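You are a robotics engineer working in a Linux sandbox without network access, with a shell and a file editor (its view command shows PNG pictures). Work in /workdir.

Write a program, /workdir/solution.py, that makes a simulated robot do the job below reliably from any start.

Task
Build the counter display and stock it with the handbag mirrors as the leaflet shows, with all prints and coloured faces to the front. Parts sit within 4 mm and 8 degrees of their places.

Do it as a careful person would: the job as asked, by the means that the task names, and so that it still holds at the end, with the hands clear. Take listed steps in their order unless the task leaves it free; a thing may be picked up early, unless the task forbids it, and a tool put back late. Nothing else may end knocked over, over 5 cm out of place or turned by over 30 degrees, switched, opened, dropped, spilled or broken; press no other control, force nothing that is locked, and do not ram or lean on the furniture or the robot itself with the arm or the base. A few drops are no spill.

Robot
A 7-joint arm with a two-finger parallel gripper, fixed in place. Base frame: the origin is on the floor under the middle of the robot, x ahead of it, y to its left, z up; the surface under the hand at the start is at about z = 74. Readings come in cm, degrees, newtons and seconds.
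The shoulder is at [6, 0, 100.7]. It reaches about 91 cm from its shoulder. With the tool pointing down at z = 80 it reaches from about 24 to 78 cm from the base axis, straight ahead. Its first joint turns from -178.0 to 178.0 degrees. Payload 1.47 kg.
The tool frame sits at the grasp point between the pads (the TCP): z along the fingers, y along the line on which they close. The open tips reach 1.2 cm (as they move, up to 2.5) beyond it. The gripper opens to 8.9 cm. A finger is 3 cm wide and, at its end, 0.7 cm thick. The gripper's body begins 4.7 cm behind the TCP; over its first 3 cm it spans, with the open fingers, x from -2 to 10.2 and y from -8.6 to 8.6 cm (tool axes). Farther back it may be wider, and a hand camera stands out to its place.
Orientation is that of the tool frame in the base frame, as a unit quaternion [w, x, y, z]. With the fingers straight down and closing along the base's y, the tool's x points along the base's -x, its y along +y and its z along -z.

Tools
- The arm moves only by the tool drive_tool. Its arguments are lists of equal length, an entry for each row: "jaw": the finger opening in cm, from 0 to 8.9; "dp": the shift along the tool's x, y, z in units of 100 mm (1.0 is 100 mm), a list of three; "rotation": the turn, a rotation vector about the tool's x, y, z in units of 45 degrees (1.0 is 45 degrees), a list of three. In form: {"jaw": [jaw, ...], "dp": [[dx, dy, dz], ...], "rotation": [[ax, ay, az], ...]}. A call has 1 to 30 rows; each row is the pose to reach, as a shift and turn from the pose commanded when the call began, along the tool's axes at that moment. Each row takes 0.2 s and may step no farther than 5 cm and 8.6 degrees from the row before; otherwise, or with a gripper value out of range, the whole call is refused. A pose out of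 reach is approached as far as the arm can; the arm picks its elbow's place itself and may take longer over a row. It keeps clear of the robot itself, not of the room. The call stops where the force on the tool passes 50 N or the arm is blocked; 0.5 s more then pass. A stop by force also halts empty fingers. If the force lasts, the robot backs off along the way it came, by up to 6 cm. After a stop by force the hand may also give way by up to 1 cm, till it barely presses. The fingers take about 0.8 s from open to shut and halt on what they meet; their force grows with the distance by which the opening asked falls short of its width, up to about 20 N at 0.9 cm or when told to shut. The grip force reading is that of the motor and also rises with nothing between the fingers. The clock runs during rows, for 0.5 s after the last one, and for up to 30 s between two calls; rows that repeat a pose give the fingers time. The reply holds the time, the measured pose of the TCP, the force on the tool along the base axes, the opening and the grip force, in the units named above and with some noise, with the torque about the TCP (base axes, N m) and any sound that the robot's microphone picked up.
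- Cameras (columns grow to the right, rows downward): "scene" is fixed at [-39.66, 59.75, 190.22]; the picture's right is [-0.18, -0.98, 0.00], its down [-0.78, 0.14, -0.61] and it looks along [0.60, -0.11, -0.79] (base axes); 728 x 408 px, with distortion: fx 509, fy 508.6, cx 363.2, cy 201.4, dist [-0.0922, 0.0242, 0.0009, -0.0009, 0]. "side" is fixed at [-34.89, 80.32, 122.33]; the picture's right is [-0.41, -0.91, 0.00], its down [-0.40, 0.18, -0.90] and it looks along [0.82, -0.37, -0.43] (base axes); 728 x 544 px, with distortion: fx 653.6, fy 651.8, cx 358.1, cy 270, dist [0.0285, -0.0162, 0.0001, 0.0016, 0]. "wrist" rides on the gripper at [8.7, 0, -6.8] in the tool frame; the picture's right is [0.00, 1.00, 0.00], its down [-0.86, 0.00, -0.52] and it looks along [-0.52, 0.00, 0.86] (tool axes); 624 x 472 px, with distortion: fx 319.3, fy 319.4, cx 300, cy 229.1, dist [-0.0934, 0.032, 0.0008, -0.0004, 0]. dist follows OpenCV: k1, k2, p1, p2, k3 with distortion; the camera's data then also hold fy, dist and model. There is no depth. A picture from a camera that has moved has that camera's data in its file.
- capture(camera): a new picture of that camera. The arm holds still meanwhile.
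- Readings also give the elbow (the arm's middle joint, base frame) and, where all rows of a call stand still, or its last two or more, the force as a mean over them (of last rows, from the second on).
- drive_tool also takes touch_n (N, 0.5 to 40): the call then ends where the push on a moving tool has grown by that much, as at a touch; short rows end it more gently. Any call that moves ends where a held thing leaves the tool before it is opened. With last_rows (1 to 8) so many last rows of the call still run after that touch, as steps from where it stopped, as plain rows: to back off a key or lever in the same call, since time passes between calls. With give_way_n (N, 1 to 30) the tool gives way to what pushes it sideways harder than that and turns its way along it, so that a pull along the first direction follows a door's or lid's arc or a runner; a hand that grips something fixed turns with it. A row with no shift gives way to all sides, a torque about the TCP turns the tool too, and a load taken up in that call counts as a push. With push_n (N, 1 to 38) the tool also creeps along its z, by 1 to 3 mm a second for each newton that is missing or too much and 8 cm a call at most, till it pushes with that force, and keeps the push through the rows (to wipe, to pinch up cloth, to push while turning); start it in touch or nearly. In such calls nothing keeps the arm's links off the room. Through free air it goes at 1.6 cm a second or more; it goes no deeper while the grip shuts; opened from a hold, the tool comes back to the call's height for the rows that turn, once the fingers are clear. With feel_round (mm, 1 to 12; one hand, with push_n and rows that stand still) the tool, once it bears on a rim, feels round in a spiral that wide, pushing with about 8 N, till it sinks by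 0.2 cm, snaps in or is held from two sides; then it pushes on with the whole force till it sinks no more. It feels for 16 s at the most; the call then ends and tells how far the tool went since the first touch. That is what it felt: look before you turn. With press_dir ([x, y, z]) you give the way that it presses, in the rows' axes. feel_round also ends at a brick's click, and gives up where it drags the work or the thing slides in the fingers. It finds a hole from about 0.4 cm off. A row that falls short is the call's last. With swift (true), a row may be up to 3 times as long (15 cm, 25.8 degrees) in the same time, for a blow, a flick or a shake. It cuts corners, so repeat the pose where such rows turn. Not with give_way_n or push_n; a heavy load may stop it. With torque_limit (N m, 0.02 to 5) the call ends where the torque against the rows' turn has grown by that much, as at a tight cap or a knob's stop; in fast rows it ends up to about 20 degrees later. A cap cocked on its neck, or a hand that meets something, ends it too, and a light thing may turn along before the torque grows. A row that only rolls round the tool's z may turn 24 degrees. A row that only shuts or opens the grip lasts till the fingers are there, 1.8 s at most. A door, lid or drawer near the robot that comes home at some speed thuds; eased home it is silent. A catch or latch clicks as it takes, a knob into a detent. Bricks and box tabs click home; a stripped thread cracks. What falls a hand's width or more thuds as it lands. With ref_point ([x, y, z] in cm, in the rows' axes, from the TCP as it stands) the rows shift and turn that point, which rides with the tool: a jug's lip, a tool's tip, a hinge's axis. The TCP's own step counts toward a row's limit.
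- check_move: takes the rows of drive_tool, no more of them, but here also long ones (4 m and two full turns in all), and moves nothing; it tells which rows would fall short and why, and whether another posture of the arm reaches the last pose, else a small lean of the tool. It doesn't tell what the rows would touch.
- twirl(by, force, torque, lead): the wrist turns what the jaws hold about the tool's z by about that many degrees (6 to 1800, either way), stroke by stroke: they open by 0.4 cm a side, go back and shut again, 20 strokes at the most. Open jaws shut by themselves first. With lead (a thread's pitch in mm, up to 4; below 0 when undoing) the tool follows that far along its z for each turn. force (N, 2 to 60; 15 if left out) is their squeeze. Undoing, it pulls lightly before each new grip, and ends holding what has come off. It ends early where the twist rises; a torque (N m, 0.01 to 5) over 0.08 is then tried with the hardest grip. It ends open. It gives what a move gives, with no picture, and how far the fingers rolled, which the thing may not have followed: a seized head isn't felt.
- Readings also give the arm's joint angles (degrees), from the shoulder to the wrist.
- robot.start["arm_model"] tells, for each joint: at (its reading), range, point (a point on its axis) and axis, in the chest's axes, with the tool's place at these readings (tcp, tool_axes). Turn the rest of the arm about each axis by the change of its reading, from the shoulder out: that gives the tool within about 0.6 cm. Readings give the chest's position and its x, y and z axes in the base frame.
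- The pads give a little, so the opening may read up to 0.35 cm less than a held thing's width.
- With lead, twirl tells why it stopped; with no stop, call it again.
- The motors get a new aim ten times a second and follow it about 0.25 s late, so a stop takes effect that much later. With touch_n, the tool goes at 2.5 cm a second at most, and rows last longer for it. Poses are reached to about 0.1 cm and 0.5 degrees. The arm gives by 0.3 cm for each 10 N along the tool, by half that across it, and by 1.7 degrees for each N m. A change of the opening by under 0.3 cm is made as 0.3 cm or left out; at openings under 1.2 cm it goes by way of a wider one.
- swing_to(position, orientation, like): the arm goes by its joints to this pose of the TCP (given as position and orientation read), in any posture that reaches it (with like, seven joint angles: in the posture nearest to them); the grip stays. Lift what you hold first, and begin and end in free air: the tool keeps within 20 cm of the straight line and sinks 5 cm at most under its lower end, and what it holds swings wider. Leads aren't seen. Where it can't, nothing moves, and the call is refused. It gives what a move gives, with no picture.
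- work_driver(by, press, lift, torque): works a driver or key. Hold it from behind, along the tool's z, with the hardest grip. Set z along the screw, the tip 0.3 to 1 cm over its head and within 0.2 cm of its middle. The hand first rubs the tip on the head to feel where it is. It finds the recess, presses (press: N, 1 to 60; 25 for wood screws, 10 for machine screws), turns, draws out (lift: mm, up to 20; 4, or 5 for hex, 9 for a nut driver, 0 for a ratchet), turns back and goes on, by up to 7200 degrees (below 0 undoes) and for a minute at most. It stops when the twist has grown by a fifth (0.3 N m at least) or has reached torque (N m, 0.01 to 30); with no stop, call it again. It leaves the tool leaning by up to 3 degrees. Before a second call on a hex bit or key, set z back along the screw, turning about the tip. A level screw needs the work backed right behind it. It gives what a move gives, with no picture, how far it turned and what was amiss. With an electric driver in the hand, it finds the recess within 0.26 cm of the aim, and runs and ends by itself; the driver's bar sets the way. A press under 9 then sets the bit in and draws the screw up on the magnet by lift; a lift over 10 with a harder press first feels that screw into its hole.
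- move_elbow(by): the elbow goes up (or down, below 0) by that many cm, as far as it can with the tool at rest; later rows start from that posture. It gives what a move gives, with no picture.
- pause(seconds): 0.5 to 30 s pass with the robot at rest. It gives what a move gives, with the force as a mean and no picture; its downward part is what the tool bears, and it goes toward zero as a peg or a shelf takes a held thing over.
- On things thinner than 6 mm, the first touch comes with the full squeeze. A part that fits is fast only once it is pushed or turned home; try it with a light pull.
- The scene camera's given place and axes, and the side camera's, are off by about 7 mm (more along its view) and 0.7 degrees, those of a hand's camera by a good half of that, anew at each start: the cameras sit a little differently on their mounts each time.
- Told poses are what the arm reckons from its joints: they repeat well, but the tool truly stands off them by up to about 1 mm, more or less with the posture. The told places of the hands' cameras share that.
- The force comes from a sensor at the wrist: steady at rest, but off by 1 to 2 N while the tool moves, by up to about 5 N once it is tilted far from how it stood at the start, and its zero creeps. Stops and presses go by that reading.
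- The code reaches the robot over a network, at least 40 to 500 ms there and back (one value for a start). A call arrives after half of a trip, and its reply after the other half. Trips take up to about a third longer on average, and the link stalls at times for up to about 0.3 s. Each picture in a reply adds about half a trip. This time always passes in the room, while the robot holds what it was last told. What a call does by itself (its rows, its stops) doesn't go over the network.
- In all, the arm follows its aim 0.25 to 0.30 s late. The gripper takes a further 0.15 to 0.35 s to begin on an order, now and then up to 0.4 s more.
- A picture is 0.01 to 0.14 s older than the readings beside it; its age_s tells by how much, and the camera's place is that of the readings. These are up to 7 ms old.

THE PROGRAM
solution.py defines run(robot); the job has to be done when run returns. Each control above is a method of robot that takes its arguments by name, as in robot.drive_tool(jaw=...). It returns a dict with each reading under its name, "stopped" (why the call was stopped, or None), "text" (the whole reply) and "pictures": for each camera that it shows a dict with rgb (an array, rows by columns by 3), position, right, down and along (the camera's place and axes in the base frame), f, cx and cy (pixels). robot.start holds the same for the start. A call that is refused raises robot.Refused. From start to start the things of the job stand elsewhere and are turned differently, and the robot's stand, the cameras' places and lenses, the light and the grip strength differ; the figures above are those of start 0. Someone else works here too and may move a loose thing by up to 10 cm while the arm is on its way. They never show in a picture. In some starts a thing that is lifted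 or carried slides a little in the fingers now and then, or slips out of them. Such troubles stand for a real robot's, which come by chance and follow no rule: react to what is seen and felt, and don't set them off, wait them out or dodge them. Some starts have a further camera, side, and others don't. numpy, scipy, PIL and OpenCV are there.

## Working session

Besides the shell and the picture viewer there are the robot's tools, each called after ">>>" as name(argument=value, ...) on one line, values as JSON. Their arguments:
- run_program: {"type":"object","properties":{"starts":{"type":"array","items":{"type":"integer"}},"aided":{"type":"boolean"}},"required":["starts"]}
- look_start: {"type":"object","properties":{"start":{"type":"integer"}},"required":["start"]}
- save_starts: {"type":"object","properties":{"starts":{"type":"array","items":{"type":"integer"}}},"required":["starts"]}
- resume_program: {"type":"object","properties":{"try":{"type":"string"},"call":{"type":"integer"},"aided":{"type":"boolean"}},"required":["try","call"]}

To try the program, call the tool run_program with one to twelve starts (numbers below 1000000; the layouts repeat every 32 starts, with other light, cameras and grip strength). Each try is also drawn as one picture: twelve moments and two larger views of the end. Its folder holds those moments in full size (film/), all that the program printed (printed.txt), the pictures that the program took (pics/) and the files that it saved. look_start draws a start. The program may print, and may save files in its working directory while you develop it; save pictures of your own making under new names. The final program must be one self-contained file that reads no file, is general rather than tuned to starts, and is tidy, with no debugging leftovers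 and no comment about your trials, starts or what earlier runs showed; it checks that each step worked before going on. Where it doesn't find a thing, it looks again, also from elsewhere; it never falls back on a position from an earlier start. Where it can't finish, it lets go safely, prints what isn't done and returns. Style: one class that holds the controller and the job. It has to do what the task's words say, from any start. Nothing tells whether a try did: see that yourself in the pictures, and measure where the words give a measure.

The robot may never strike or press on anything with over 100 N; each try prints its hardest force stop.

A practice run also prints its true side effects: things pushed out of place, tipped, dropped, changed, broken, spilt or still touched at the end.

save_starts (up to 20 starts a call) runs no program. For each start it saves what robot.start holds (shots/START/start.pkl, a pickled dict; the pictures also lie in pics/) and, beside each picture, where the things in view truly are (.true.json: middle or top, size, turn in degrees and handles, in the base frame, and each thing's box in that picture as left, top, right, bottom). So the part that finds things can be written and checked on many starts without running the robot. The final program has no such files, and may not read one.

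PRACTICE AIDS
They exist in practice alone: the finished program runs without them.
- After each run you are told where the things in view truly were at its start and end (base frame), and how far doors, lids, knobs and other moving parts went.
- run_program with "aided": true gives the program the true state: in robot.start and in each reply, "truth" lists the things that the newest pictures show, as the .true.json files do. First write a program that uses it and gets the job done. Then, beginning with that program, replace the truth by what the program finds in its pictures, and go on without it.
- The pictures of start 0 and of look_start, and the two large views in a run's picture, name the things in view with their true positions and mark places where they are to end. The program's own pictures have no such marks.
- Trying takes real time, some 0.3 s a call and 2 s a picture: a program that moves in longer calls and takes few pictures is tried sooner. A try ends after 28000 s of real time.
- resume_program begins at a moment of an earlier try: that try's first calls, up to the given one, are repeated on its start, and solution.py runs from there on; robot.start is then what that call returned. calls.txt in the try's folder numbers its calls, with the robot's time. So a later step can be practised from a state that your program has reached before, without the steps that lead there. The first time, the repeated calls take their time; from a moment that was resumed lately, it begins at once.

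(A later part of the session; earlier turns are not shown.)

```bash
cd /workdir; sed -n 900,1330p dev/core.py
```

```text
                joints = self.posture(tool)
                if joints is not None and self.strain(joints) < 3 and self.link_clearance([joints], obstacles) > 3:
                    with suppress(NoWay):
                        self.travel(tool)
                        return self.snap()
        return None

    def look_round(self, target, distance, swing=0):
        """Pictures of the target from above and from three sides."""
        azimuth = heading(target - self.shoulder)
        views = [self.look_at(target, azimuth + swing + side, pitch, distance)
                 for side, pitch in ((-100, 62), (180, 85), (100, 62), (20, 60))]
        views = [view for view in views if view is not None]
        return views if len(views) > 1 else views + self.overview((azimuth - 15, azimuth + 15))

    def colours_at(self, view, points, but=()):
        """Colours, taken against the counter, of those of the points that the view shows."""
        pixels, shown = self.project(view, points)
        shown &= ~hidden(points, self.camera(view)[:3, 3], self.blockers(view, but))
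        columns, rows = np.round(pixels[shown]).astype(int).T
        return log_colour(view.linear[rows, columns]) - self.counter

    def read_counter(self, views, centre, reach):
        """Take the commonest near-grey colour on the counter round the centre as the reference for all colours."""
        points = np.c_[centre + self.random.uniform(-reach, reach, (4000, 2)), np.full(4000, self.table)]
        colours = np.vstack([self.colours_at(view, points) for view in views]) + self.counter
        near = (np.abs(colours[:, 1:]) < 0.4).all(1)
        for _ in range(5):
            self.counter = np.median(colours[near], 0)
            near = (np.abs(colours - self.counter) < (0.35, 0.08, 0.08)).all(1)

    def cues(self, thing, rest):
        """For each colour of the thing, as it lies in the given way: points that have it and points that do not."""
        if thing.kind in ("leaflet", "plan"):
            return [("white", *thing.model.probes)]
        cues = []
        for colour, parts in LOOKS[thing.kind].items():
            boxes = rest @ thing.model.boxes[parts]
            low, high = corners(boxes).min((0, 1)), corners(boxes).max((0, 1))
            points = self.random.uniform(low - (2.5, 2.5, 0), high + (2.5, 2.5, 0), (20000, 3))
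            layers = 1 if high[2] - low[2] < 3 or colour == "white" else 4
            points[:, 2] = high[2] - 0.15 - self.random.integers(layers, size=len(points)) * (high[2] - low[2]) / 5
            riders = [rest @ inv(self.pose(thing)) @ self.pose(t) @ t.model.boxes for t in self.family(thing)[1:]]
            if riders:
                points = points[~hidden(points, np.array([0, 0, 500.0]), np.concatenate(riders))]
            beside = within(points, grown(boxes, 2.0)) & ~within(points, grown(boxes, 0.7))
            cues.append((colour, points[within(points, boxes)][:90], points[beside][:90]))
        return cues

    def colour_map(self, views, colour, grid, heights):
        """For each height over the counter, how much of the colour the views show above the grid's points."""
        sums = {z: np.zeros((2, *grid.shape[:2]), np.float32) for z in heights}
        coarse, index = grid[::4, ::4], np.dstack(np.indices(grid.shape[:2], np.float32)[::-1] / 4)
        for view in views:
            match = likeness(log_colour(view.linear) - self.counter, colour)
            image = np.dstack([match, np.ones(match.shape)]).astype(np.float32)
            for outline in self.project(view, corners(view.tool @ grown(hand_boxes(view.gap)[:10], 0.2)))[0]:
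                cv2.fillConvexPoly(image, cv2.convexHull(outline.astype(np.int32)), (0, 0))
            for z, total in sums.items():
                pixels = self.project(view, np.dstack([coarse, np.full(coarse.shape[:2], self.table + z)]))[0]
                pixels = cv2.remap(pixels.astype(np.float32), index, None, cv2.INTER_LINEAR, borderMode=cv2.BORDER_REPLICATE)
                total += np.moveaxis(cv2.remap(image, pixels, None, cv2.INTER_LINEAR), 2, 0)
        return {z: match / (seen + 0.1) for z, (match, seen) in sums.items()}

    def propose(self, thing, views, rest, centre, radius, taken):
        """Poses near the centre, outside the taken boxes, at which the pictures have the thing's colours in its shape."""
        cues = self.cues(thing, rest)
        points = np.vstack([group for cue in cues for group in cue[1:]])
        margin, size = int(2 * np.linalg.norm(points[:, :2], axis=1).max()) + 2, int(4 * radius)
        span = (np.arange(size + 2 * margin) - margin) / 2 - radius
        grid = np.stack(np.meshgrid(span + centre[0], span + centre[1], indexing="ij"), -1)
        probes = []
        for colour, inside, beside in cues:
            maps = self.colour_map(views, colour, grid, {*inside[:, 2], *beside[:, 2]})
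            probes += [(maps[p[2]], sign / len(group) / len(cues)) for sign, group in ((1, inside), (-1, beside)) for p in group]
        best, best_yaw = np.zeros((2, size, size), np.float32)
        for yaw in range(0, 360, 5):
            score = np.zeros((size, size), np.float32)
            cells = np.round(2 * apply(turn("z", yaw), points)[:, :2]).astype(int) + margin
            for (i, j), (layer, weight) in zip(cells, probes):
                score += weight * layer[i:i + size, j:j + size]
            best_yaw[score > best] = yaw
            best = np.maximum(best, score)
        spots, found = grid[margin:-margin, margin:-margin], []
        best[np.abs(np.linalg.norm(spots - self.shoulder[:2], axis=2) - 60) > 42] = 0
        extent = np.maximum(np.abs(cues[0][1][:, :2]).max(0) * 0.6, 2.0)
        while len(found) < 8 and best.max() > max(0.1, 0.6 * found[0][0] if found else 0):
            peak = np.unravel_index(best.argmax(), best.shape)
            place = frame(*spots[peak], self.table, best_yaw[peak])
            if gap_between(place @ rest @ thing.model.boxes, taken) > 0:
                found.append((best[peak], place @ rest))
            best[(np.abs((spots - spots[peak]) @ place[:2, :2]) < extent).all(2)] = 0
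        return found

    def locate(self, thing, views):
        """Look for a thing that stands on the counter, away from all that is known; whether it was found.

        The base comes first, and gives a rough measure of the hand camera's place.
        """
        group, options = self.family(thing), []
        others = grown(self.obstacles(group + self.of_kind("sign rack") * (thing.kind == "header"))[:-1], -0.5)
        spread = (1.5 if thing.kind == "step" else 0.6, 0.6, 0.3 if thing.kind == "header" else 0.1, 0.3, 0.3, 2)
        for score, pose in self.propose(thing, views, np.eye(4), *WORKPLACE, others):
            for spin in (0, 180) if thing.kind in ("base", "parts rack", "sign rack") else (0,):
                thing.rel = pose @ turn("z", spin)
                fit = self.fit(group, views, spread)
                options.append((fit.share * min(1, fit.count / 60), score, fit.pose))
        share, _, thing.rel = max(options, key=lambda o: o[0] + 0.5 * o[1], default=(0, 0, NOWHERE))
        if options and thing.kind == "base":
            fit = self.fit(group, views, (0.5, 0.5, 0.05, 0.1, 0.1, 1), calibrate=True)
            share, thing.rel = fit.share, fit.pose
        if share < 0.4:
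            thing.rel = NOWHERE
        return share >= 0.4

    def calibrate(self, overview):
        """Measure the base, the counter's height and the hand camera's place from pictures all round the base."""
        middle = apply(self.pose(self.base), [0, 0, DECK])
        views = [self.look_at(middle, heading(middle - self.shoulder) + swing, pitch, 26)
                 for swing, pitch in ((-110, 60), (-170, 55), (100, 80), (30, 55))]
        views = [view for view in views if view is not None] + overview
        self.base.rel = self.fit([self.base], views, (0.4, 0.4, 0.3, 0.1, 0.1, 1), calibrate=True).pose
        fit = max((self.fit([self.base], views, (0.05, 0.05, 0.05, 0.1, 0.1, 0.2), start=self.base.rel @ turn("z", spin))
                   for spin in (0, 180)), key=lambda f: f.share)
        self.base.rel = fit.pose
        fit = self.fit([self.base], views, (0.1, 0.1, 0.2, 0.1, 0.1, 0.3), calibrate=True)
        if fit.share < 0.6:
            raise Trouble("the base cannot be measured")
        self.base.rel, self.table = fit.pose, fit.pose[2, 3]

    def face_at(self, part, pose, views, names):
        """Which of the named tints the views show where the part's front would be in this pose; None if they miss it."""
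        facing = [v for v in views if unit(self.camera(v)[:3, 3] - pose[:3, 3]) @ pose[:3, 1] < -0.2]
        colours = np.vstack([self.colours_at(v, apply(pose, FRONTS[part.kind]), [part]) for v in facing] + [np.zeros((0, 3))])
        if len(colours) < 12:
            return None
        tint, count = colours[:, 1:].mean(0), None if part.lost else 1
        return min(names, key=lambda name: np.linalg.norm((tint - TINTS[name][:count]) * (2, 1), axis=1).min())

    def read_front(self, part, views):
        """Turn the part's model the way it faces and give a mirror its colour; whether the views show that."""
        names = (*MIRRORS, "mirror") if part.kind in MIRRORS else (part.kind, "blank")
        for spin in (0, 180):
            face = self.face_at(part, self.pose(part) @ turn("z", spin), views, names)
            if face == "blank":
                part.rel = part.rel @ turn("z", spin + 180)
                return True
            if face in MODELS:
                part.kind, part.model, part.rel = face, MODELS[face], part.rel @ turn("z", spin)
                return True
        return False

    def read_fronts(self, parts):
        """Look at the parts from either side till it is clear which way each of them faces."""
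        target = np.mean([apply(self.pose(part), [0, 0, 2.5]) for part in parts], 0)
        normal = self.pose(parts[0])[:3, 1]
        azimuth = heading(normal * np.sign(normal @ (target - self.shoulder)))
        views = []
        for spin, pitch in ((0, 55), (180, 55), (30, 45), (150, 65)):
            view = self.look_at(target, azimuth + spin, pitch, 26)
            if view is not None:
                self.refresh(self.root(parts[0]), view)
                views.append(view)
                parts = [part for part in parts if not self.read_front(part, views)]
            if not parts:
                return
        raise Trouble(f"the front of a {parts[0].kind} is not to be seen")

    def take_stock(self, views, optional):
        """Find everything that the job needs in the views, and the cards that stand in the way."""
        self.things, self.mount_error = [], np.eye(4)
        self.read_counter(views, np.array([55, 5]), 25)
        for kind in ("base", "leaflet", "plan", "parts rack", "mirror rack", "sign rack", "step", "step", "step", "header"):
            thing = self.add(kind, NOWHERE)
            for part, rel in CONTENTS.get(kind, ()):
                self.add(part, rel, thing)
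            if not self.locate(thing, views) and kind not in optional:
                raise Trouble(f"the {kind} is not to be seen")
            if kind == "base":
                self.base = thing
                self.read_counter(views, thing.rel[:2, 3] + 4 * unit(thing.rel[:2, 3]), 20)
        self.things = [t for t in self.things if t.rel is not NOWHERE]
        self.calibrate(views)
        standing = [t for t in self.things if t.on is None]
        for thing in standing[1:]:
            thing.rel = self.fit(self.family(thing), views, (0.3, 0.3, 0.1, 0.2, 0.2, 0.7)).pose
        self.area = np.array([t.rel[:2, 3] for t in standing])
        header, rack = self.of_kind("header")[0], self.of_kind("sign rack")[0]
        if apart(self.pose(header), self.pose(rack) @ HEADER_SLOT)[0] < 1.2:
            header.on, header.rel = rack, HEADER_SLOT
        for parts in (self.of_kind("ticket"), [header], self.of_kind(*MIRRORS)):
            self.read_fronts(parts)

    def survey(self):
        """Take stock of the counter, from other places each time that something is missed; whether that worked."""
        self.glide(frame(z=10) @ self.aim)
        for azimuths, radius, optional in ((range(-55, 96, 30), 47, ()), (range(-70, 111, 30), 40, ()),
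                                           (range(-62, 104, 27), 52, ("leaflet", "plan"))):
            try:
                self.take_stock(self.overview(azimuths, radius), optional)
                return True
            except Trouble as trouble:
                print(f"Survey: {trouble}.")
        return False

    # ------------------------------------------------------------ keeping track

    def lose(self, thing, why):
        """Note that a thing has to be looked for; till then it counts as standing at or under its last place."""
        thing.rel = thing.last = self.pose(thing)
        if thing.on is self.hand:
            thing.rel = frame(z=min(0, self.table + 2 - apply(thing.last, thing.model.hull)[:, 2].min())) @ thing.last
        thing.on, thing.lost, thing.searches = None, True, 0
        raise Trouble(f"the {thing.kind} {why}")

    def refresh(self, thing, view):
        """Update the place of a thing that rests on the counter, with all that it carries."""
        fit = self.fit(self.family(thing), [view], (0.25, 0.25, 0.06, 0.15, 0.15, 1.0), frame(*self.middle(thing)))
        if fit.count >= 40:
            if fit.share < thing.least_share:
                self.lose(thing, "is not where it was")
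            thing.rel = fit.pose

    def refine(self, part, view):
        """Update the place of a part within the play of its seat; False if the view shows that it is not there."""
        fit = self.fit(self.family(part), [view], (0.08, 0.08, 0.03, 0.4, 0.4, 0.6))
        if fit.share > 0.45:
            self.put(part, fit.pose, part.on)
        return fit.count < 40 or fit.share >= part.least_share

    def track(self, thing, view, shaded=False):
        """Check that a thing is in its place, and update that; shaded by the fingers, it may be too faint to tell."""
        self.refresh(self.root(thing), view)
        if thing.on is not None and not self.refine(thing, view) and not shaded:
            self.lose(thing, "is not in its place")

    def check_hold(self, part, view):
        """Measure how the part lies in the fingers: as it was gripped, slid down, or swung round."""
        pinch, lean = self.grip.pinch, heading(-self.tool[2, [2, 0]]) / 2
        down, twisting = pinch @ turn("y", lean), 4 if part.kind in MIRRORS else 0.5
        best = self.fit([part], [view], (0.02, 0.08, 0.015, 0.4, 0.2, 0.5), pinch, self.hold)
        sliding = (0.03 + 0.5 * abs(np.sin(lean * DEG)), 0.08, 0.45, 0.3 + 0.3 * twisting, 1.0, twisting)
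        for spread, axes, drop in ((sliding, down, 0.6), ((0.3, 0.1, 0.3, 0.7, 9, 1.0), pinch, 0)):
            fit = self.fit([part], [view], spread, axes, axes @ frame(z=drop) @ inv(axes) @ self.hold)
            if fit.share > best.share + (0.05 if part.loose else 0.15):
                best = fit
            if best.share > 0.55 and not part.loose:
                break
        part.rel = best.pose
        return best.count < 40 or best.share > 0.35

    # ------------------------------------------------------------ looking for what is lost

    def new_edges(self, view, kind, blurs):
        """Edge maps without the edges that the hand and the known things account for; those on the cards count less."""
        known, printed = np.zeros((2, *view.rgb.shape[:2]), np.uint8)
        for patch in self.project(view, corners(view.tool @ grown(hand_boxes(view.gap)[:10], 0.1)))[0]:
            cv2.fillConvexPoly(known, cv2.convexHull(patch.astype(np.int32)), 1)
        for thing in self.known():
            pose = view.tool @ thing.rel if thing.on is self.hand else self.pose(thing)
            boxes = np.concatenate([pose @ grown(thing.model.boxes, -0.015), self.blockers(view, [thing])])
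            seen = self.outline(view, moved(pose, thing.model.edges), boxes)
            along = seen.normals @ [[0, 5], [-5, 0]]
            cv2.polylines(known, np.stack([seen.pixels - along, seen.pixels + along], 1).round().astype(np.int32), False, 1, 4)
            if thing.kind not in RESTS:
                face = np.mgrid[-1:1:30j, -1:0, -1:1:30j].reshape(3, -1).T
                pixels, shown = self.project(view, apply(pose @ thing.model.boxes[0], face), -60)
                if shown.any():
                    cv2.fillConvexPoly(printed, cv2.convexHull(pixels[shown].astype(np.int32)), 1)
        layers, crest = self.edge_layers(view, 25)
        layers *= (crest & (known == 0)) * (1 - 0.6 * printed)
        if kind == "post":
            layers *= 0.3 + 0.7 * cv2.dilate(likeness(log_colour(view.linear) - self.counter, "brass"), np.ones((7, 7)))
        maps = np.empty((len(blurs), *layers.shape), np.float16)
        for (level, blur), (k, layer) in product(enumerate(blurs), enumerate(layers)):
            wide = cv2.dilate(layer, cv2.getStructuringElement(cv2.MORPH_ELLIPSE, (2 * blur - 1,) * 2))
            maps[level, k] = cv2.GaussianBlur(wide, (0, 0), 0.8 * blur) - 0.7 * cv2.blur(wide, (8 * blur + 21,) * 2)
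        return maps

    def evidence(self, views, maps, edges, turns, places, balance):
        """How well the edges lie on the maps in each pose; balance discounts finds that all run one way."""
        scores = np.zeros(len(turns))
        for first in range(0, len(turns), 3000):
            some = slice(first, first + 3000)
            points, tangents = (edges[:, k:k + 3] @ turns[some].transpose(0, 2, 1) for k in (0, 3))
            points += places[some, None]
            for view, layers in zip(views, maps):
                camera = self.camera(view)
                normals = unit(np.cross(tangents, points - camera[:3, 3]))
                pixels, shown = self.project(view, points + edges[:, 6:] * normals)
                layer = np.round(np.arctan2(normals @ camera[:3, 1], normals @ camera[:3, 0]) / (np.pi / 8)).astype(int) % 8
                spots = (pixels * shown[..., None] + 0.5).astype(int)
                found = (layers[layer, spots[..., 1], spots[..., 0]] * shown).astype(np.float32)
                scores[some] += found.mean(1) - balance * np.abs((found * np.exp(0.25j * np.pi * np.arange(8))[layer]).mean(1))
        return scores

    def tumbled(self, part, views, centre, radius):
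        """Poses near the centre in which the part, lying or leaning anyhow, accounts for edges that nothing else does."""
        random, n = self.random, int(min(50000 + 8000 * radius, 300000))
        hull, edges = part.model.hull - part.model.middle, moved(frame(*-part.model.middle), part.model.edges)
        size = np.linalg.norm(hull, axis=1).max()
        turns = Rotation.from_rotvec(random.normal(size=(n, 3)) * random.choice([0, 0.15, 0.5], (n, 1)))
        turns = turns * Rotation.create_group("O")[random.integers(24, size=n)]
        turns = (Rotation.from_rotvec(random.uniform(0, 2 * np.pi, (n, 1)) * [0, 0, 1]) * turns).as_matrix()
        places = np.c_[centre[:2] + random.normal(0, radius / 2, (n, 2)), np.full(n, self.table)]
        toppled = slice(n // 3)
        falls = random.normal(0, (0.8, 0.8, 0.2), places[toppled].shape)
        turns[toppled] = Rotation.from_rotvec(falls).as_matrix() @ part.rel[:3, :3]
        places[toppled, :2] = (places[toppled] + 2 * centre)[:, :2] / 3 + (radius > 4) * size / 2 * np.cross(falls, [0, 0, 1])[:, :2]
        feet = places + random.normal(0, size / 3, (n, 3))
        others = np.concatenate([self.pose(t) @ t.model.boxes for t in self.known() if t.on is not self.hand])
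        for other, top in zip(others, corners(others)[..., 2].max(1)):
            feet[:, 2] = other[2, 3]
            borne = within(feet, other[None]) & (random.random(n) < (0.85 if top < self.table + 3 else 0.3))
            places[borne, 2] = np.maximum(places[borne, 2], top)
        places[:, 2] -= (turns[:, 2] @ hull.T).min(1)
        maps = [self.new_edges(view, part.kind, (round(1.3 * size), 3, 2, 1)) for view in views]
        for level, samples, keep, scatter in ((0, 30, 3000, 0.13 * size), (0, 50, 1500, 0.09 * size), (1, 50, 800, 0.35),
                                              (1, 60, 300, 0.25), (2, 80, 150, 0.15), (2, 100, 100, 0.1), (2, 100, 60, 0.06),
                                              (3, 150, 8, 0)):
            some = edges[random.permutation(len(edges))[:samples]]
            scores = self.evidence(views, [m[level] for m in maps], some, turns, places, 0.0 if part.kind == "post" else 0.7)
            order = np.argsort(-scores)
            order = order[~within(places[order], others) & (places[order, 2] > self.table)]
            cells = np.c_[places / 1.2, turns[:, :, 1:].reshape(-1, 6) / 0.5].round()[order]
            order = order[np.sort(np.unique(cells, axis=0, return_index=True)[1])][:keep]
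            turns, places = turns[order], places[order]
            if scatter:
                parents = np.repeat(np.arange(len(order)), 12000 // keep)
                noise = random.normal(0, scatter, (len(parents), 6))
                turns = np.r_[turns, turns[parents] @ Rotation.from_rotvec(noise[:, 3:] / levers(part.model)).as_matrix()]
                places = np.r_[places, places[parents] + noise[:, :3]]
        return [np.r_[np.c_[r, p - r @ part.model.middle], [[0, 0, 0, 1]]] for r, p in zip(turns, places)]

    def has_room(self, thing, pose):
        """Whether the thing can be there: neither sunk into the counter nor in the place of another."""
        others = [apply(self.pose(t), t.model.bulk) for t in self.known() if t is not thing]
        return apply(pose, thing.model.hull)[:, 2].min() > self.table - 1.2 and \
            np.linalg.norm(others - apply(pose, thing.model.bulk), axis=1).min() > 0.85

    def fit_guess(self, thing, views, pose, spread, hunt=True):
        """Fit a thing from a guess at its pose; the fit's weight grows with the edges found."""
        fit = self.fit(self.family(thing), views, spread, frame(*apply(pose, thing.model.middle)), pose, hunt=hunt)
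        fit.share *= self.has_room(thing, fit.pose)
        fit.weight = (fit.share - 0.3) * np.sqrt(fit.count)
        return fit

    def polish(self, thing, views, pose, tries):
        """The best of several fits that start close to the pose."""
        middle, spread = frame(*thing.model.middle), (0.3, 0.3, 0.3, 8, 8, 8)
        best = self.fit_guess(thing, views, pose, spread, False)
        for _ in range(tries):
            nudge = twist(self.random.normal(0, np.r_[0.1, 0.1, 0.1, 0.25 / levers(thing.model)]))
            fit = self.fit_guess(thing, views, best.pose @ middle @ nudge @ inv(middle), spread, False)
            best = max(best, fit, key=lambda f: f.weight)
        return best

    def settle(self, part, views, fit):
        """The fit of the part resting squarely on what is under it, if the views allow that; else the given fit."""
        pose, middle = fit.pose, apply(fit.pose, part.model.middle)
        rest = max(RESTS[part.kind], key=lambda r: r[2, :3] @ pose[2, :3])
        others = np.concatenate([self.pose(t) @ t.model.boxes for t in self.known() if t.on is None])
        tops = [top for other, top in zip(others, corners(others)[..., 2].max(1))
                if within(np.array([[*middle[:2], other[2, 3]]]), other[None])[0]]
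        flat = frame(*middle[:2], max([self.table] + tops), heading(pose[:3, :3] @ rest[0, :3])) @ rest
        if apart(flat, pose)[1] < 12 and abs(apply(flat, part.model.middle)[2] - middle[2]) < 0.5:
            square = self.fit_guess(part, views, flat, (0.15, 0.15, 0.06, 0.1, 0.1, 2))
            if square.share > fit.share - 0.04:
                return square
        return fit

    def search(self, thing, views, centre, radius):
        """The best fit of a lost thing to the views: where it was, anywhere by its colours, or close by in any attitude."""
        guesses = [(pose, (0.2, 0.2, 0.15, 1, 1, 1)) for pose in (thing.rel, *thing.hints)]
        taken = grown(self.obstacles([t for t in self.things if self.root(t).lost])[:-1], -0.5)
        for rest in RESTS[thing.kind]:
            proposals = self.propose(thing, views, rest, centre[:2], radius + 2, taken)[:3]
            guesses += [(pose, (0.8, 0.8, 0.1, 0.3, 0.3, 2)) for _, pose in proposals]
        if thing.kind in GRIPS:
            guesses += [(pose, (0.1, 0.1, 0.1, 1, 1, 1)) for pose in self.tumbled(thing, views, centre, radius)]
        return max((self.fit_guess(thing, views, *guess) for guess in guesses), key=lambda fit: fit.weight)

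    def right_way_round(self, thing, views):
        """Of the thing's pose and its half turns, the fit that agrees best with edges, faces and how it stood before."""
        pivot = frame(*thing.model.bulk if thing.kind in ("post", *MIRRORS) else thing.model.middle)
        flips = [pivot @ turn(axis, 180) @ inv(pivot) for axis in ("zxy" if thing.kind in GRIPS else "z")]
        starts = [thing.rel @ flip @ frame(z=slide) for flip in [np.eye(4)] + flips
                  for slide in ((0, 3, -3) if thing.kind == "post" else (0,))]
        fits = [self.fit_guess(thing, views, pose, (0.2, 0.2, 0.2, 1.5, 1.5, 1.5)) for pose in starts]
        fits = [self.polish(thing, views, fit.pose, 4) for fit in fits] if thing.kind in GRIPS else fits
        habit = 0.1 if thing.kind in ("ticket", "header", "mirror rack") else 0.01
        back = "mirror" if thing.kind in MIRRORS else "blank"

        def merit(fit):
            score = fit.weight / max(1, *(f.weight for f in fits))
            score += habit * (np.trace(fit.pose[:3, :3].T @ thing.last[:3, :3]) + fit.pose[2, 2])
            for pose, due in ((fit.pose, thing.kind), (fit.pose @ flips[0], back)) if thing.kind in FRONTS else ():
                face = self.face_at(thing, pose, views, (thing.kind, back))
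                score += 0 if face is None else 0.3 if face == due else -0.3
            return score

        fit = max(fits, key=merit)
        if thing.kind in GRIPS:
            fit = self.polish(thing, views, fit.pose, 15)
            if thing.kind == "post":
                fit.pose = fit.pose @ turn("z", heading(fit.pose[2, :2]) - 90)
            fit = self.settle(thing, views, fit)
        return fit

    def find(self, thing):
        """Look for a lost thing near its last place, then from other sides and farther off; whether it was found."""
        centre, ghost = np.r_[apply(thing.last, thing.model.middle)[:2], self.table + 1], thing.rel
        swing, thing.searches = 25 * thing.searches, thing.searches + 1
        sure, best = 0.45 if thing.kind == "mirror rack" else 0.62, None
        if not self.held:
            self.set_jaw(8.9)
        self.take_reply(self.robot.pause(seconds=2))
        for radius, distance in ((12, 32), (22, 42), (WORKPLACE[1], None)):
            if distance is None:
                views = self.overview(range(swing - 70, 100, 30))
            else:
                views = self.look_round(centre, distance, swing + 4 * (radius - 12))
            fit = self.search(thing, views, centre, radius)
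            if fit.share > 0.35:
                thing.rel = fit.pose
                views = self.look_round(self.middle(thing), 18 + np.ptp(thing.model.hull, axis=0).max() / 2, swing - 30)
                thing.rel = self.search(thing, views, self.middle(thing), 3).pose
                fit = self.right_way_round(thing, views)
                if fit.count > 60 and fit.share > (best.share if best else sure - 0.06 - 0.04 * thing.searches):
                    best = fit
                thing.rel = best.pose if best else ghost
```

```bash
cd /workdir; sed -n 1330,1760p dev/core.py
```

```text
                thing.rel = best.pose if best else ghost
            if best and (best.share > sure or any(apart(best.pose, p)[0] < 0.4 for p in (thing.last, *thing.hints))):
                break
        if best:
            self.take_as_found(thing, best.pose)
        else:
            thing.rel = NOWHERE if thing.kind in GRIPS else ghost
            print(f"The {thing.kind} is not to be found.")
        return best is not None

    def take_as_found(self, thing, pose):
        if apart(pose, thing.last)[0] < 0.3:
            thing.least_share *= 0.75
        thing.rel, thing.lost, thing.loose = pose, False, thing.kind in GRIPS

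    # ------------------------------------------------------------ planning a move

    def seat_pose(self, seat):
        """Where the part is to stand, from the present places of the things that carry it."""
        poses = [self.pose(host.part) @ rel for host, rel in seat.hosts]
        if len(poses) == 1:
            return poses[0]
        left, right = (p[:3, 3] for p in poses)
        return frame(*(left + right) / 2, heading(right - left))

    def station(self, seat, spin, cost=0.0):
        """A place to set a part down; spin is the part's pose in the seat, give is how far the tips may seem to sink in."""
        return SimpleNamespace(name=seat.name, seat=seat, spin=spin, pose=self.seat_pose(seat) @ spin, wider=0.0, cost=cost,
                               give=0.0 if seat.depth else 0.2)

    def stances(self, part):
        """Stations at which a part can be gripped; a header on the counter may be tipped by the fingers."""
        tips = (0, -26, -18, -10, 10, 18, 26) if part.kind == "header" and part.on is None and part.rel[2, 2] > 0.9 else (0,)
        spins = [frame(y=-0.6 * np.sign(tip)) @ turn("x", tip) @ frame(y=0.6 * np.sign(tip)) for tip in tips]
        give = part.loose * (0.2 + max(0, self.table - apply(self.pose(part), part.model.hull)[:, 2].min()))
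        return [SimpleNamespace(name=id(part), seat=None, spin=spin, pose=self.pose(part) @ spin, wider=0.17 * abs(tip),
                                cost=bool(tip) + 0.05 * abs(tip), give=give) for tip, spin in zip(tips, spins)]

    def free_spots(self, part):
        """Name, place and bearer of the roomiest spots on the counter and, for a side, of the base's middle."""
        spots = [("deck", self.base.rel @ frame(z=DECK), self.base)] if part.kind == "side" else []
        points, obstacles = self.random.dirichlet(np.full(len(self.area), 0.25), 400) @ self.area, self.obstacles([part])[:-1]
        merit = np.array([gap_between(frame(*p, self.table) @ box(-1, 1, -1, 1, 0, 20)[None], obstacles, 14) for p in points])
        merit -= 0.3 * np.maximum(np.abs(np.linalg.norm(points - self.shoulder[:2], axis=1) - 48) - 8, 0)
        for k in range(5):
            point = points[merit.argmax()]
            merit[np.linalg.norm(points - point, axis=1) < 7] = -np.inf
            spots.append((f"spot {k}", frame(*point, self.table), None))
        return spots

    def stopovers(self, part):
        """Stations at which a part can be left for a new grip: free slots of its rack, and free spots."""
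        def seat(name, host, rel, depth):
            return SimpleNamespace(name=name, hosts=[(SimpleNamespace(part=host), rel)], depth=depth)

        stations, as_it_is = [], grounded(part.model, self.pose(part))
        for rack in self.of_kind(*CONTENTS):
            for k, (kind, rel) in enumerate(CONTENTS[rack.kind]):
                if GRIPS[kind] is GRIPS[part.kind] and not rack.lost and \
                        gap_between(rack.rel @ rel @ part.model.solid, self.obstacles([part, rack])[:-1]) > 0.2:
                    slot = seat(f"slot {k}", rack, rel, rack.model.hull[:, 2].max() - apply(rel, part.model.hull)[:, 2].min())
                    stations += [self.station(slot, turn("z", a), 1.0) for a in SYMMETRY.get(part.kind, (0, 180))]
        for name, place, under in self.free_spots(part):
            ground, obstacles = seat(name, None, place, 0.0), self.obstacles([part, under])[:-1]
            for rest, yaw in product([*RESTS[part.kind], as_it_is], range(0, 360, 30)):
                extent = np.ptp(apply(rest, part.model.hull), axis=0)
                station = self.station(ground, turn("z", yaw) @ rest, 10 if rest is as_it_is else 0.5 * extent[2] / extent[:2].min())
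                if gap_between(station.pose @ part.model.solid, obstacles) > 1.5:
                    stations.append(station)
        return stations

    def station_cost(self, part, station, grip, obstacles):
        """How hard it is to hold the part there with this grip, to come and go along the fingers, and to lift it."""
        tool, depth = station.pose @ grip.tool, DEPTH[part.kind]
        back, lifted = tool @ frame(z=-STANDOFF), frame(z=depth + 1.5) @ tool
        obstacles = frame(z=-station.give) @ obstacles
        room = min(self.clearance(between(tool, back, [0, 0.3, 0.6, 1]), obstacles, grip.opening + station.wider, []),
                   self.clearance([tool, lifted, frame(z=depth + 4) @ tool], obstacles, grip.width, []))
        joints = self.posture(tool) if room > 0.02 else None
        if joints is None or any(self.inverse(pose, joints) is None for pose in (back, lifted)):
            return np.inf
        if self.link_clearance([joints], obstacles) < 0.5:
            return np.inf
        cost = 0.5 * self.strain(joints) + 0.25 / (room + 0.05) + 2 * max(0, 0.5 - room)
        if part.kind == "post" and station.seat is not None:
            cost += hidden(apply(station.pose, [[0, 0, depth + 0.3]]), (tool @ MOUNT)[:3, 3], obstacles)[0]
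        return cost

    @staticmethod
    def cheapest_way(costs, handling, starts, goals, moves):
        """Total cost and (station, grip) pairs, two a move, from one of the first stations to one of the last."""
        count = len(costs)
        spent, ways, best = np.where(np.arange(count) < starts, 0, np.inf), [[]] * count, (np.inf, [])
        for _ in range(moves):
            taking = spent[:, None] + costs
            leaving = taking.min(0) + handling + costs
            sources, spent = taking.argmin(0), leaving.min(1)
            ways = [ways[sources[g]] + [(sources[g], g), (s, g)] for s, g in enumerate(leaving.argmin(1))]
            goal = count - goals + spent[-goals:].argmin()
            best = min(best, (spent[goal], ways[goal]))
            spent = spent + 5
            spent[:starts] = spent[-goals:] = np.inf
        return best

    def plan_move(self, part, goals, stopovers=()):
        """The first move of the cheapest way to bring the part to one of the goals; or None.

        Each station's cost is guessed at first, and worked out only when it lies on the way that looks best.
        """
        grips, starts, obstacles = GRIPS[part.kind], self.stances(part), self.obstacles([part])
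        stations = [*starts, *stopovers, *goals]
        poses = np.array([station.pose for station in stations])
        hands = [corners(grip.tool @ hand_boxes(grip.width)).reshape(-1, 3) for grip in grips]
        lowest = np.array([(poses[:, 2, :3] @ hand.T).min(1) for hand in hands]).T + [[s.pose[2, 3] + s.give] for s in stations]
        upward = poses[:, 2, :3] @ np.array([grip.tool[:3, 2] for grip in grips]).T
        rough = 5 * (1 + upward) + [[s.cost + self.setbacks[s.name, id(g)] for g in grips] for s in stations]
        rough[(upward > 0.1) | (lowest < self.table)] = np.inf
        costs, settled = rough + np.where(lowest < self.table + 0.4, 1.0, 0.15), np.zeros(rough.shape, bool)
        if part is self.held:
            costs[0], settled[0] = [0 if grip is self.grip else np.inf for grip in grips], True
        handling = np.array([grip.cost for grip in grips])
        for _ in range(4000):
            total, way = self.cheapest_way(costs, handling, len(starts), len(goals), 4 if stopovers else 1)
            if total == np.inf:
                break
            unsettled = [pair for pair in way if not settled[pair]]
            if not unsettled:
                (start, g), (end, _) = way[:2]
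                return SimpleNamespace(part=part, grip=grips[g], start=stations[start], end=stations[end], cost=total)
            for s, g in unsettled:
                costs[s, g], settled[s, g] = rough[s, g] + self.station_cost(part, stations[s], grips[g], obstacles), True
                if costs[s, g] == np.inf:
                    break
        return None

    def plan_for(self, seat):
        """The next move towards filling the seat: with the part in the hand, else with a loose one, else with any."""
        goals = [self.station(seat, turn("z", a)) for a in SYMMETRY.get(seat.kind, [0])]
        spare = [self.held] if self.held else self.spare(seat.kind)
        first = [part for part in spare if part.loose and self.setbacks[id(part), seat.name] < 4]
        for parts in (first, [part for part in spare if not any(part is f for f in first)]):
            moves = [move for part in parts if (move := self.plan_move(part, goals))]
            if not any(move.cost < 10 for move in moves):
                moves += [move for part in parts if (move := self.plan_move(part, goals, self.stopovers(part)))]
            if moves:
                return min(moves, key=lambda move: move.cost)
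        return None

    def plan_drag(self, part):
        """Tool pose at which the shut fingers rest on the part, and the shift that takes it best into the open; or None."""
        solid, obstacles = self.pose(part) @ part.model.solid, self.obstacles([part])
        walls = obstacles[corners(obstacles)[..., 2].max(1) > corners(solid)[..., 2].min() + 0.8]
        column = apply(self.pose(part), part.model.bulk) + np.outer(np.arange(10, -0.1, -0.05), [0, 0, 1])
        spot, fence = column[within(column, solid).argmax()], cv2.convexHull(self.area.astype(np.float32))

        def room(shift):
            return gap_between(frame(*shift) @ solid, walls, 5)

        def merit(shift):
            end = (spot + shift)[:2]
            astray = max(0, -cv2.pointPolygonTest(fence, end.tolist(), True))
            awkward = max(0, abs(np.linalg.norm(end - self.shoulder[:2]) - 48) - 10)
            return room(shift) - 0.7 * astray - 0.4 * awkward - 0.05 * np.linalg.norm(shift)

        shifts = [apply(turn("z", a), [length, 0, 0]) for a in range(0, 360, 15) for length in (2.5, 5, 8, 12)]
        shifts = [s for s in shifts if all(room(s * k) > min(0.1, room(s * 0)) - 0.2 for k in np.linspace(0.1, 1, 10))]
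        tools = [frame(*spot) @ downward(azimuth, tilt) @ frame(x=-1.52 * np.sign(tilt), z=-finger_reach(0))
                 for azimuth in range(0, 360, 30) for tilt in (0, 20, -20, 35, -35, -50)]
        postures = [(tool, joints) for tool in tools if self.clearance([tool, tool @ frame(z=-STANDOFF)], obstacles, 0) > 0.2
                    and (joints := self.posture(tool)) is not None and self.link_clearance([joints], obstacles) > 0.5]
        postures.sort(key=lambda p: self.strain(p[1]) + 5 * p[0][2, 2])
        for shift, (tool, joints) in product(sorted(shifts, key=merit, reverse=True)[:20], postures):
            end = frame(*shift) @ tool
            if self.clearance(between(tool, end, np.linspace(0, 1, 8)), obstacles, 0) > 0.2 and self.inverse(end, joints) is not None:
                return tool, shift
        return None

    def spare(self, kind):
        return [t for t in self.known() if t.kind == kind and not t.placed]

    # ------------------------------------------------------------ taking and placing

    def pick(self, move):
        """Take the part as planned and lift it out."""
        part, grip, opening = move.part, move.grip, move.grip.opening + move.start.wider

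        def aim(shaded=False):
            self.track(part, self.snap(), shaded)
            return self.pose(part) @ move.start.spin @ grip.tool

        self.set_jaw(opening)
        self.travel(move.start.pose @ grip.tool @ frame(z=-STANDOFF))
        goal = aim()
        self.glide(goal @ frame(z=-STANDOFF + 2))
        if not self.glide(goal, 0.5, touch_n=6) and apart(self.tool, goal)[0] > 0.3:
            self.glide(goal @ frame(z=-STANDOFF))
            aim()
            raise Trouble(f"the fingers met something beside the {part.kind}")
        goal = aim(shaded=True)
        if part.loose and self.clearance([goal], self.obstacles([part]), grip.width) < 0.25:
            goal = self.skim(goal, finger_reach(grip.width) - finger_reach(opening))
        self.glide(goal, 1.0)
        self.set_jaw(0)
        if abs(self.gap - grip.width) > min(0.5, 0.6 * grip.width):
            self.let_go(opening)
            self.lose(part, "was missed by the fingers")
        offset = untwist(inv(self.tool @ grip.pinch) @ self.pose(part) @ move.start.spin @ grip.tool @ grip.pinch)
        part.hints, taken = [self.pose(part), move.end.pose], self.aim
        part.on, part.rel = self.hand, grip.pinch @ twist(offset * [1, 0, 1, 0, 1, 0]) @ inv(grip.tool @ grip.pinch)
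        self.grip, self.hold = grip, part.rel
        lifted = self.glide(frame(z=DEPTH[part.kind] + 1.5) @ self.aim, 0.6)
        view = self.snap()
        if part.loose:
            self.hold = self.fit([part], [view], (0.1, 0.1, 0.1, 1.5, 3, 2.5), grip.pinch).pose
        if not (lifted and self.check_hold(part, view)):
            self.glide(taken, 0.3, touch_n=5)
            self.put(part, self.pose(part), None)
            self.let_go(opening)
            self.lose(part, "did not come up as it should")

    def skim(self, goal, growth):
        """Feel for the ground under a low grip; the pose from which the tips, which grow as they shut, just reach it."""
        self.glide(frame(z=0.3) @ goal, 1.0)
        return goal if self.glide(frame(z=-0.35 - growth) @ goal, 0.1, touch_n=2.5) else self.tool @ frame(z=-growth)

    def drag(self, part, tool, shift):
        """Slide the part along under the shut finger tips."""
        self.setbacks[id(part), "drag"] += 1
        self.set_jaw(0)
        self.travel(tool @ frame(z=-STANDOFF))
        if self.glide(frame(z=0.6) @ tool, 0.5, touch_n=5) and not self.glide(frame(z=-1.5) @ tool, 0.1, touch_n=4):
            self.glide(frame(*shift) @ self.aim, 0.4, push_n=7, press_dir=(-self.aim[2, :3]).tolist())
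            part.rel = frame(*shift) @ part.rel
        self.glide(self.aim @ frame(z=-STANDOFF), 1.5)
        self.aim = self.tool
        self.lose(part, "had to be slid into the open")

    def let_go(self, opening):
        self.set_jaw(opening)
        self.glide(self.aim @ frame(z=-STANDOFF), 1.5)

    def insert(self, part, seat, spin):
        """Carry the part over its seat and lower it till it stands."""
        depth, hosts = seat.depth, [host.part for host, _ in seat.hosts if host.part is not None]

        def above(height):
            return self.seat_pose(seat) @ frame(z=height) @ spin @ inv(part.rel)

        def look():
            view = self.snap()
            for host in hosts[:1]:
                self.refresh(self.root(host), view)
            for host in hosts:
                if host.on is not None:
                    self.refine(host, view)
            self.check_hold(part, view)

        self.travel(above(depth + 5))
        look()
        self.glide(above(depth + 3.5))
        self.glide(above(depth + 0.7), 0.5, touch_n=8)
        for offset in SEARCH:
            look()
            if apart(self.tool, above(depth + 0.7))[1] > 0.45:
                self.glide(above(depth + 0.7), 0.5, touch_n=8)
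            across = self.tool[:3, 1]
            miss = (self.seat_pose(seat) @ spin - self.pose(part))[:3, 3]
            miss += offset[0] * np.cross([0, 0, 1], across) + offset[1] * across
            home = frame(*miss + (self.tool - self.aim)[:3, 3]) @ self.aim
            touched = not (self.glide(frame(z=depth + 0.4) @ home, 0.5, touch_n=8)
                           and self.glide(frame(z=-0.8) @ home, 0.1, touch_n=5))
            short = (self.pose(part) - self.seat_pose(seat) @ spin)[2, 3]
            if not hosts or touched and short < min(1.2, max(0.45 * depth, depth - 0.55)):
                return
            self.glide(above(depth + 0.7), 0.5)
        raise Trouble(f"the {part.kind} does not go in")

    def carrier(self, seat):
        return seat.hosts[0][0].part if len(seat.hosts) == 1 else self.base

    def set_down(self, move):
        """Set the held part down at the end of the move, and see that it stays there."""
        part, seat, spin = move.part, move.end.seat, move.end.spin
        part.hints = [part.hints[0], move.end.pose]
        self.insert(part, seat, spin)
        self.put(part, self.seat_pose(seat) @ spin, self.carrier(seat))
        part.loose = part.on is None
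        self.let_go(move.grip.opening)
        self.track(part, self.snap())

    def claim(self, seat):
        """Count a part that stands in the seat as placed; whether there is one."""
        for part in self.spare(seat.kind):
            offset = inv(self.seat_pose(seat)) @ self.pose(part)
            distance, angle = min((apart(turn("z", a), offset) for a in SYMMETRY.get(seat.kind, [0])), key=lambda d: d[1])
            if part is not self.held and distance < 0.35 and angle < 16 and offset[2, 2] > np.cos(6 * DEG):
                spin = turn("z", -heading(offset[:3, 0]) if seat.kind == "post" else 180 * (offset[0, 0] < 0))
                self.put(part, self.pose(part) @ spin, self.carrier(seat))
                seat.part, part.placed, part.loose = part, True, False
                return True
        return False

    def carry_out(self, move, seat):
        """Make the move; if it goes wrong, that grip at that station is less likely to be chosen again."""
        station = move.start
        try:
            if not self.held:
                self.pick(move)
            station = move.end
            self.set_down(move)
        except (Trouble, self.robot.Refused):
            if not self.base.lost:
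                self.setbacks[station.name, id(move.grip)] += 12 if self.held else 2
                self.setbacks[id(move.part), seat.name] += 1
            raise

    def advance(self, seat):
        """Move a part towards the seat, else look for one again, else slide one free; False if none of that can be done."""
        move = self.plan_for(seat)
        if move:
            self.carry_out(move, seat)
            return True
        for part in self.of_kind(seat.kind):
            if part.lost and part.searches < 3:
                self.find(part)
                return True
            if part.loose and not (part.lost or self.held) and self.setbacks[id(part), "drag"] < 4 and (way := self.plan_drag(part)):
                self.drag(part, *way)
        print(f"{seat.name.capitalize()}: there is no way to bring a {seat.kind}.")
        return False

    def fill(self, seat):
        """Bring a part to the seat, starting afresh after each mishap from how things stand then."""
        for attempt in range(14):
            try:
                if attempt:
                    self.rise()
                for thing in [t for t in self.things if t.lost]:
                    if thing.searches < (1 if thing.kind in GRIPS else 3):
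                        self.find(thing)
                if self.base.lost or self.claim(seat) or not self.advance(seat) or self.claim(seat):
                    break
            except (Trouble, self.robot.Refused) as trouble:
                print(f"{seat.name.capitalize()}: {trouble}.")
        self.stow()

    def stow(self):
        """Put away a part that is still in the hand."""
        for _ in range(4):
            move = self.held and self.plan_move(self.held, self.stopovers(self.held))
            if not move:
                return
            try:
                self.rise()
                self.set_down(move)
            except (Trouble, self.robot.Refused):
                self.setbacks[move.end.name, id(move.grip)] += 12

    # ------------------------------------------------------------ the whole job

    def list_seats(self):
        """The leaflet's steps in their order: each part's name and kind, and where it stands on what."""
        def seat(name, kind, *hosts):
            return SimpleNamespace(name=name, kind=kind, hosts=hosts, depth=DEPTH[kind], part=None)

        base, hands = SimpleNamespace(part=self.base), (("left", -1), ("right", 1))
        sides = [seat(f"{name} side", "side", (base, frame(11.2 * s, 0, DECK + 0.1))) for name, s in hands]
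        steps = {level: seat(f"{level} step", "step", *[(side, frame(0, y, z)) for side in sides])
                 for level, (y, z) in zip(("bottom", "middle", "top"), LEDGES)}
        posts = [seat(f"{name} post", "post", (base, frame(8.5 * s, 8, DECK - DEPTH["post"]))) for name, s in hands]
        signs = [seat("price ticket", "ticket", (base, frame(0, -8.2, DECK - DEPTH["ticket"]))),
                 seat("header sign", "header", *[(post, frame(z=16.3)) for post in posts])]
        rows = [[seat(f"{colour} mirror of the {level} row", colour, (steps[level], frame(x, 0, 0.6)))
                 for colour, x in zip(colours, (-6.7, 0, 6.7))] for level, colours in ROWS.items()]
        self.stages = [sides, list(steps.values()), posts, signs, *rows]
        self.seats = sum(self.stages, [])

    def inspect(self):
        """Look the display over from all sides, and clear each seat whose part is not seen in it."""
        views = self.look_round(apply(self.pose(self.base), [0, 0, 9]), 32)
        fit = self.fit(self.family(self.base), views, (0.2, 0.2, 0.1, 0.15, 0.15, 0.5))
        if fit.share < 0.35:
            self.lose(self.base, "is not where it was")
        self.base.rel = fit.pose
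        for seat in self.seats:
            part = seat.part
            if part is not None and (part.kind in FRONTS):
                fit = self.fit([part], views, (0.1, 0.1, 0.1, 1, 1, 1))
                if fit.count > 60 and fit.share < 0.3:
                    seat.part, part.placed = None, False
                    self.lose(part, "is not in its place")

    def build(self):
        """Go through the leaflet's steps, each seat twice if need be, and again while the inspection finds fault."""
        for _ in range(3):
            for seat in [seat for stage in self.stages for seat in 2 * stage]:
                if seat.part is None and all(host.part for host, _ in seat.hosts) and not self.held:
                    self.fill(seat)
            try:
                if self.base.lost and not self.find(self.base):
                    return
                self.inspect()
                if all(seat.part for seat in self.seats):
                    return
            except (Trouble, self.robot.Refused) as trouble:
                print(f"Inspection: {trouble}.")

    def withdraw(self):
        """Take the hand up and away from the work."""
        try:
            self.rise()
            self.travel(frame(self.shoulder[0] + 32, 0, self.table + 42) @ downward(180))
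        except (Trouble, self.robot.Refused) as trouble:
            print(f"Withdrawing: {trouble}.")

    def run(self):
        if self.survey():
            self.list_seats()
            self.build()
        self.withdraw()
        undone = [seat.name for seat in self.seats if seat.part is None] if self.seats else ["the whole display"]
        print(f"Not done: {', '.join(undone)}." if undone else "The display is built and stocked.")


def run(robot):
    DisplayBuilder(robot).run()
```

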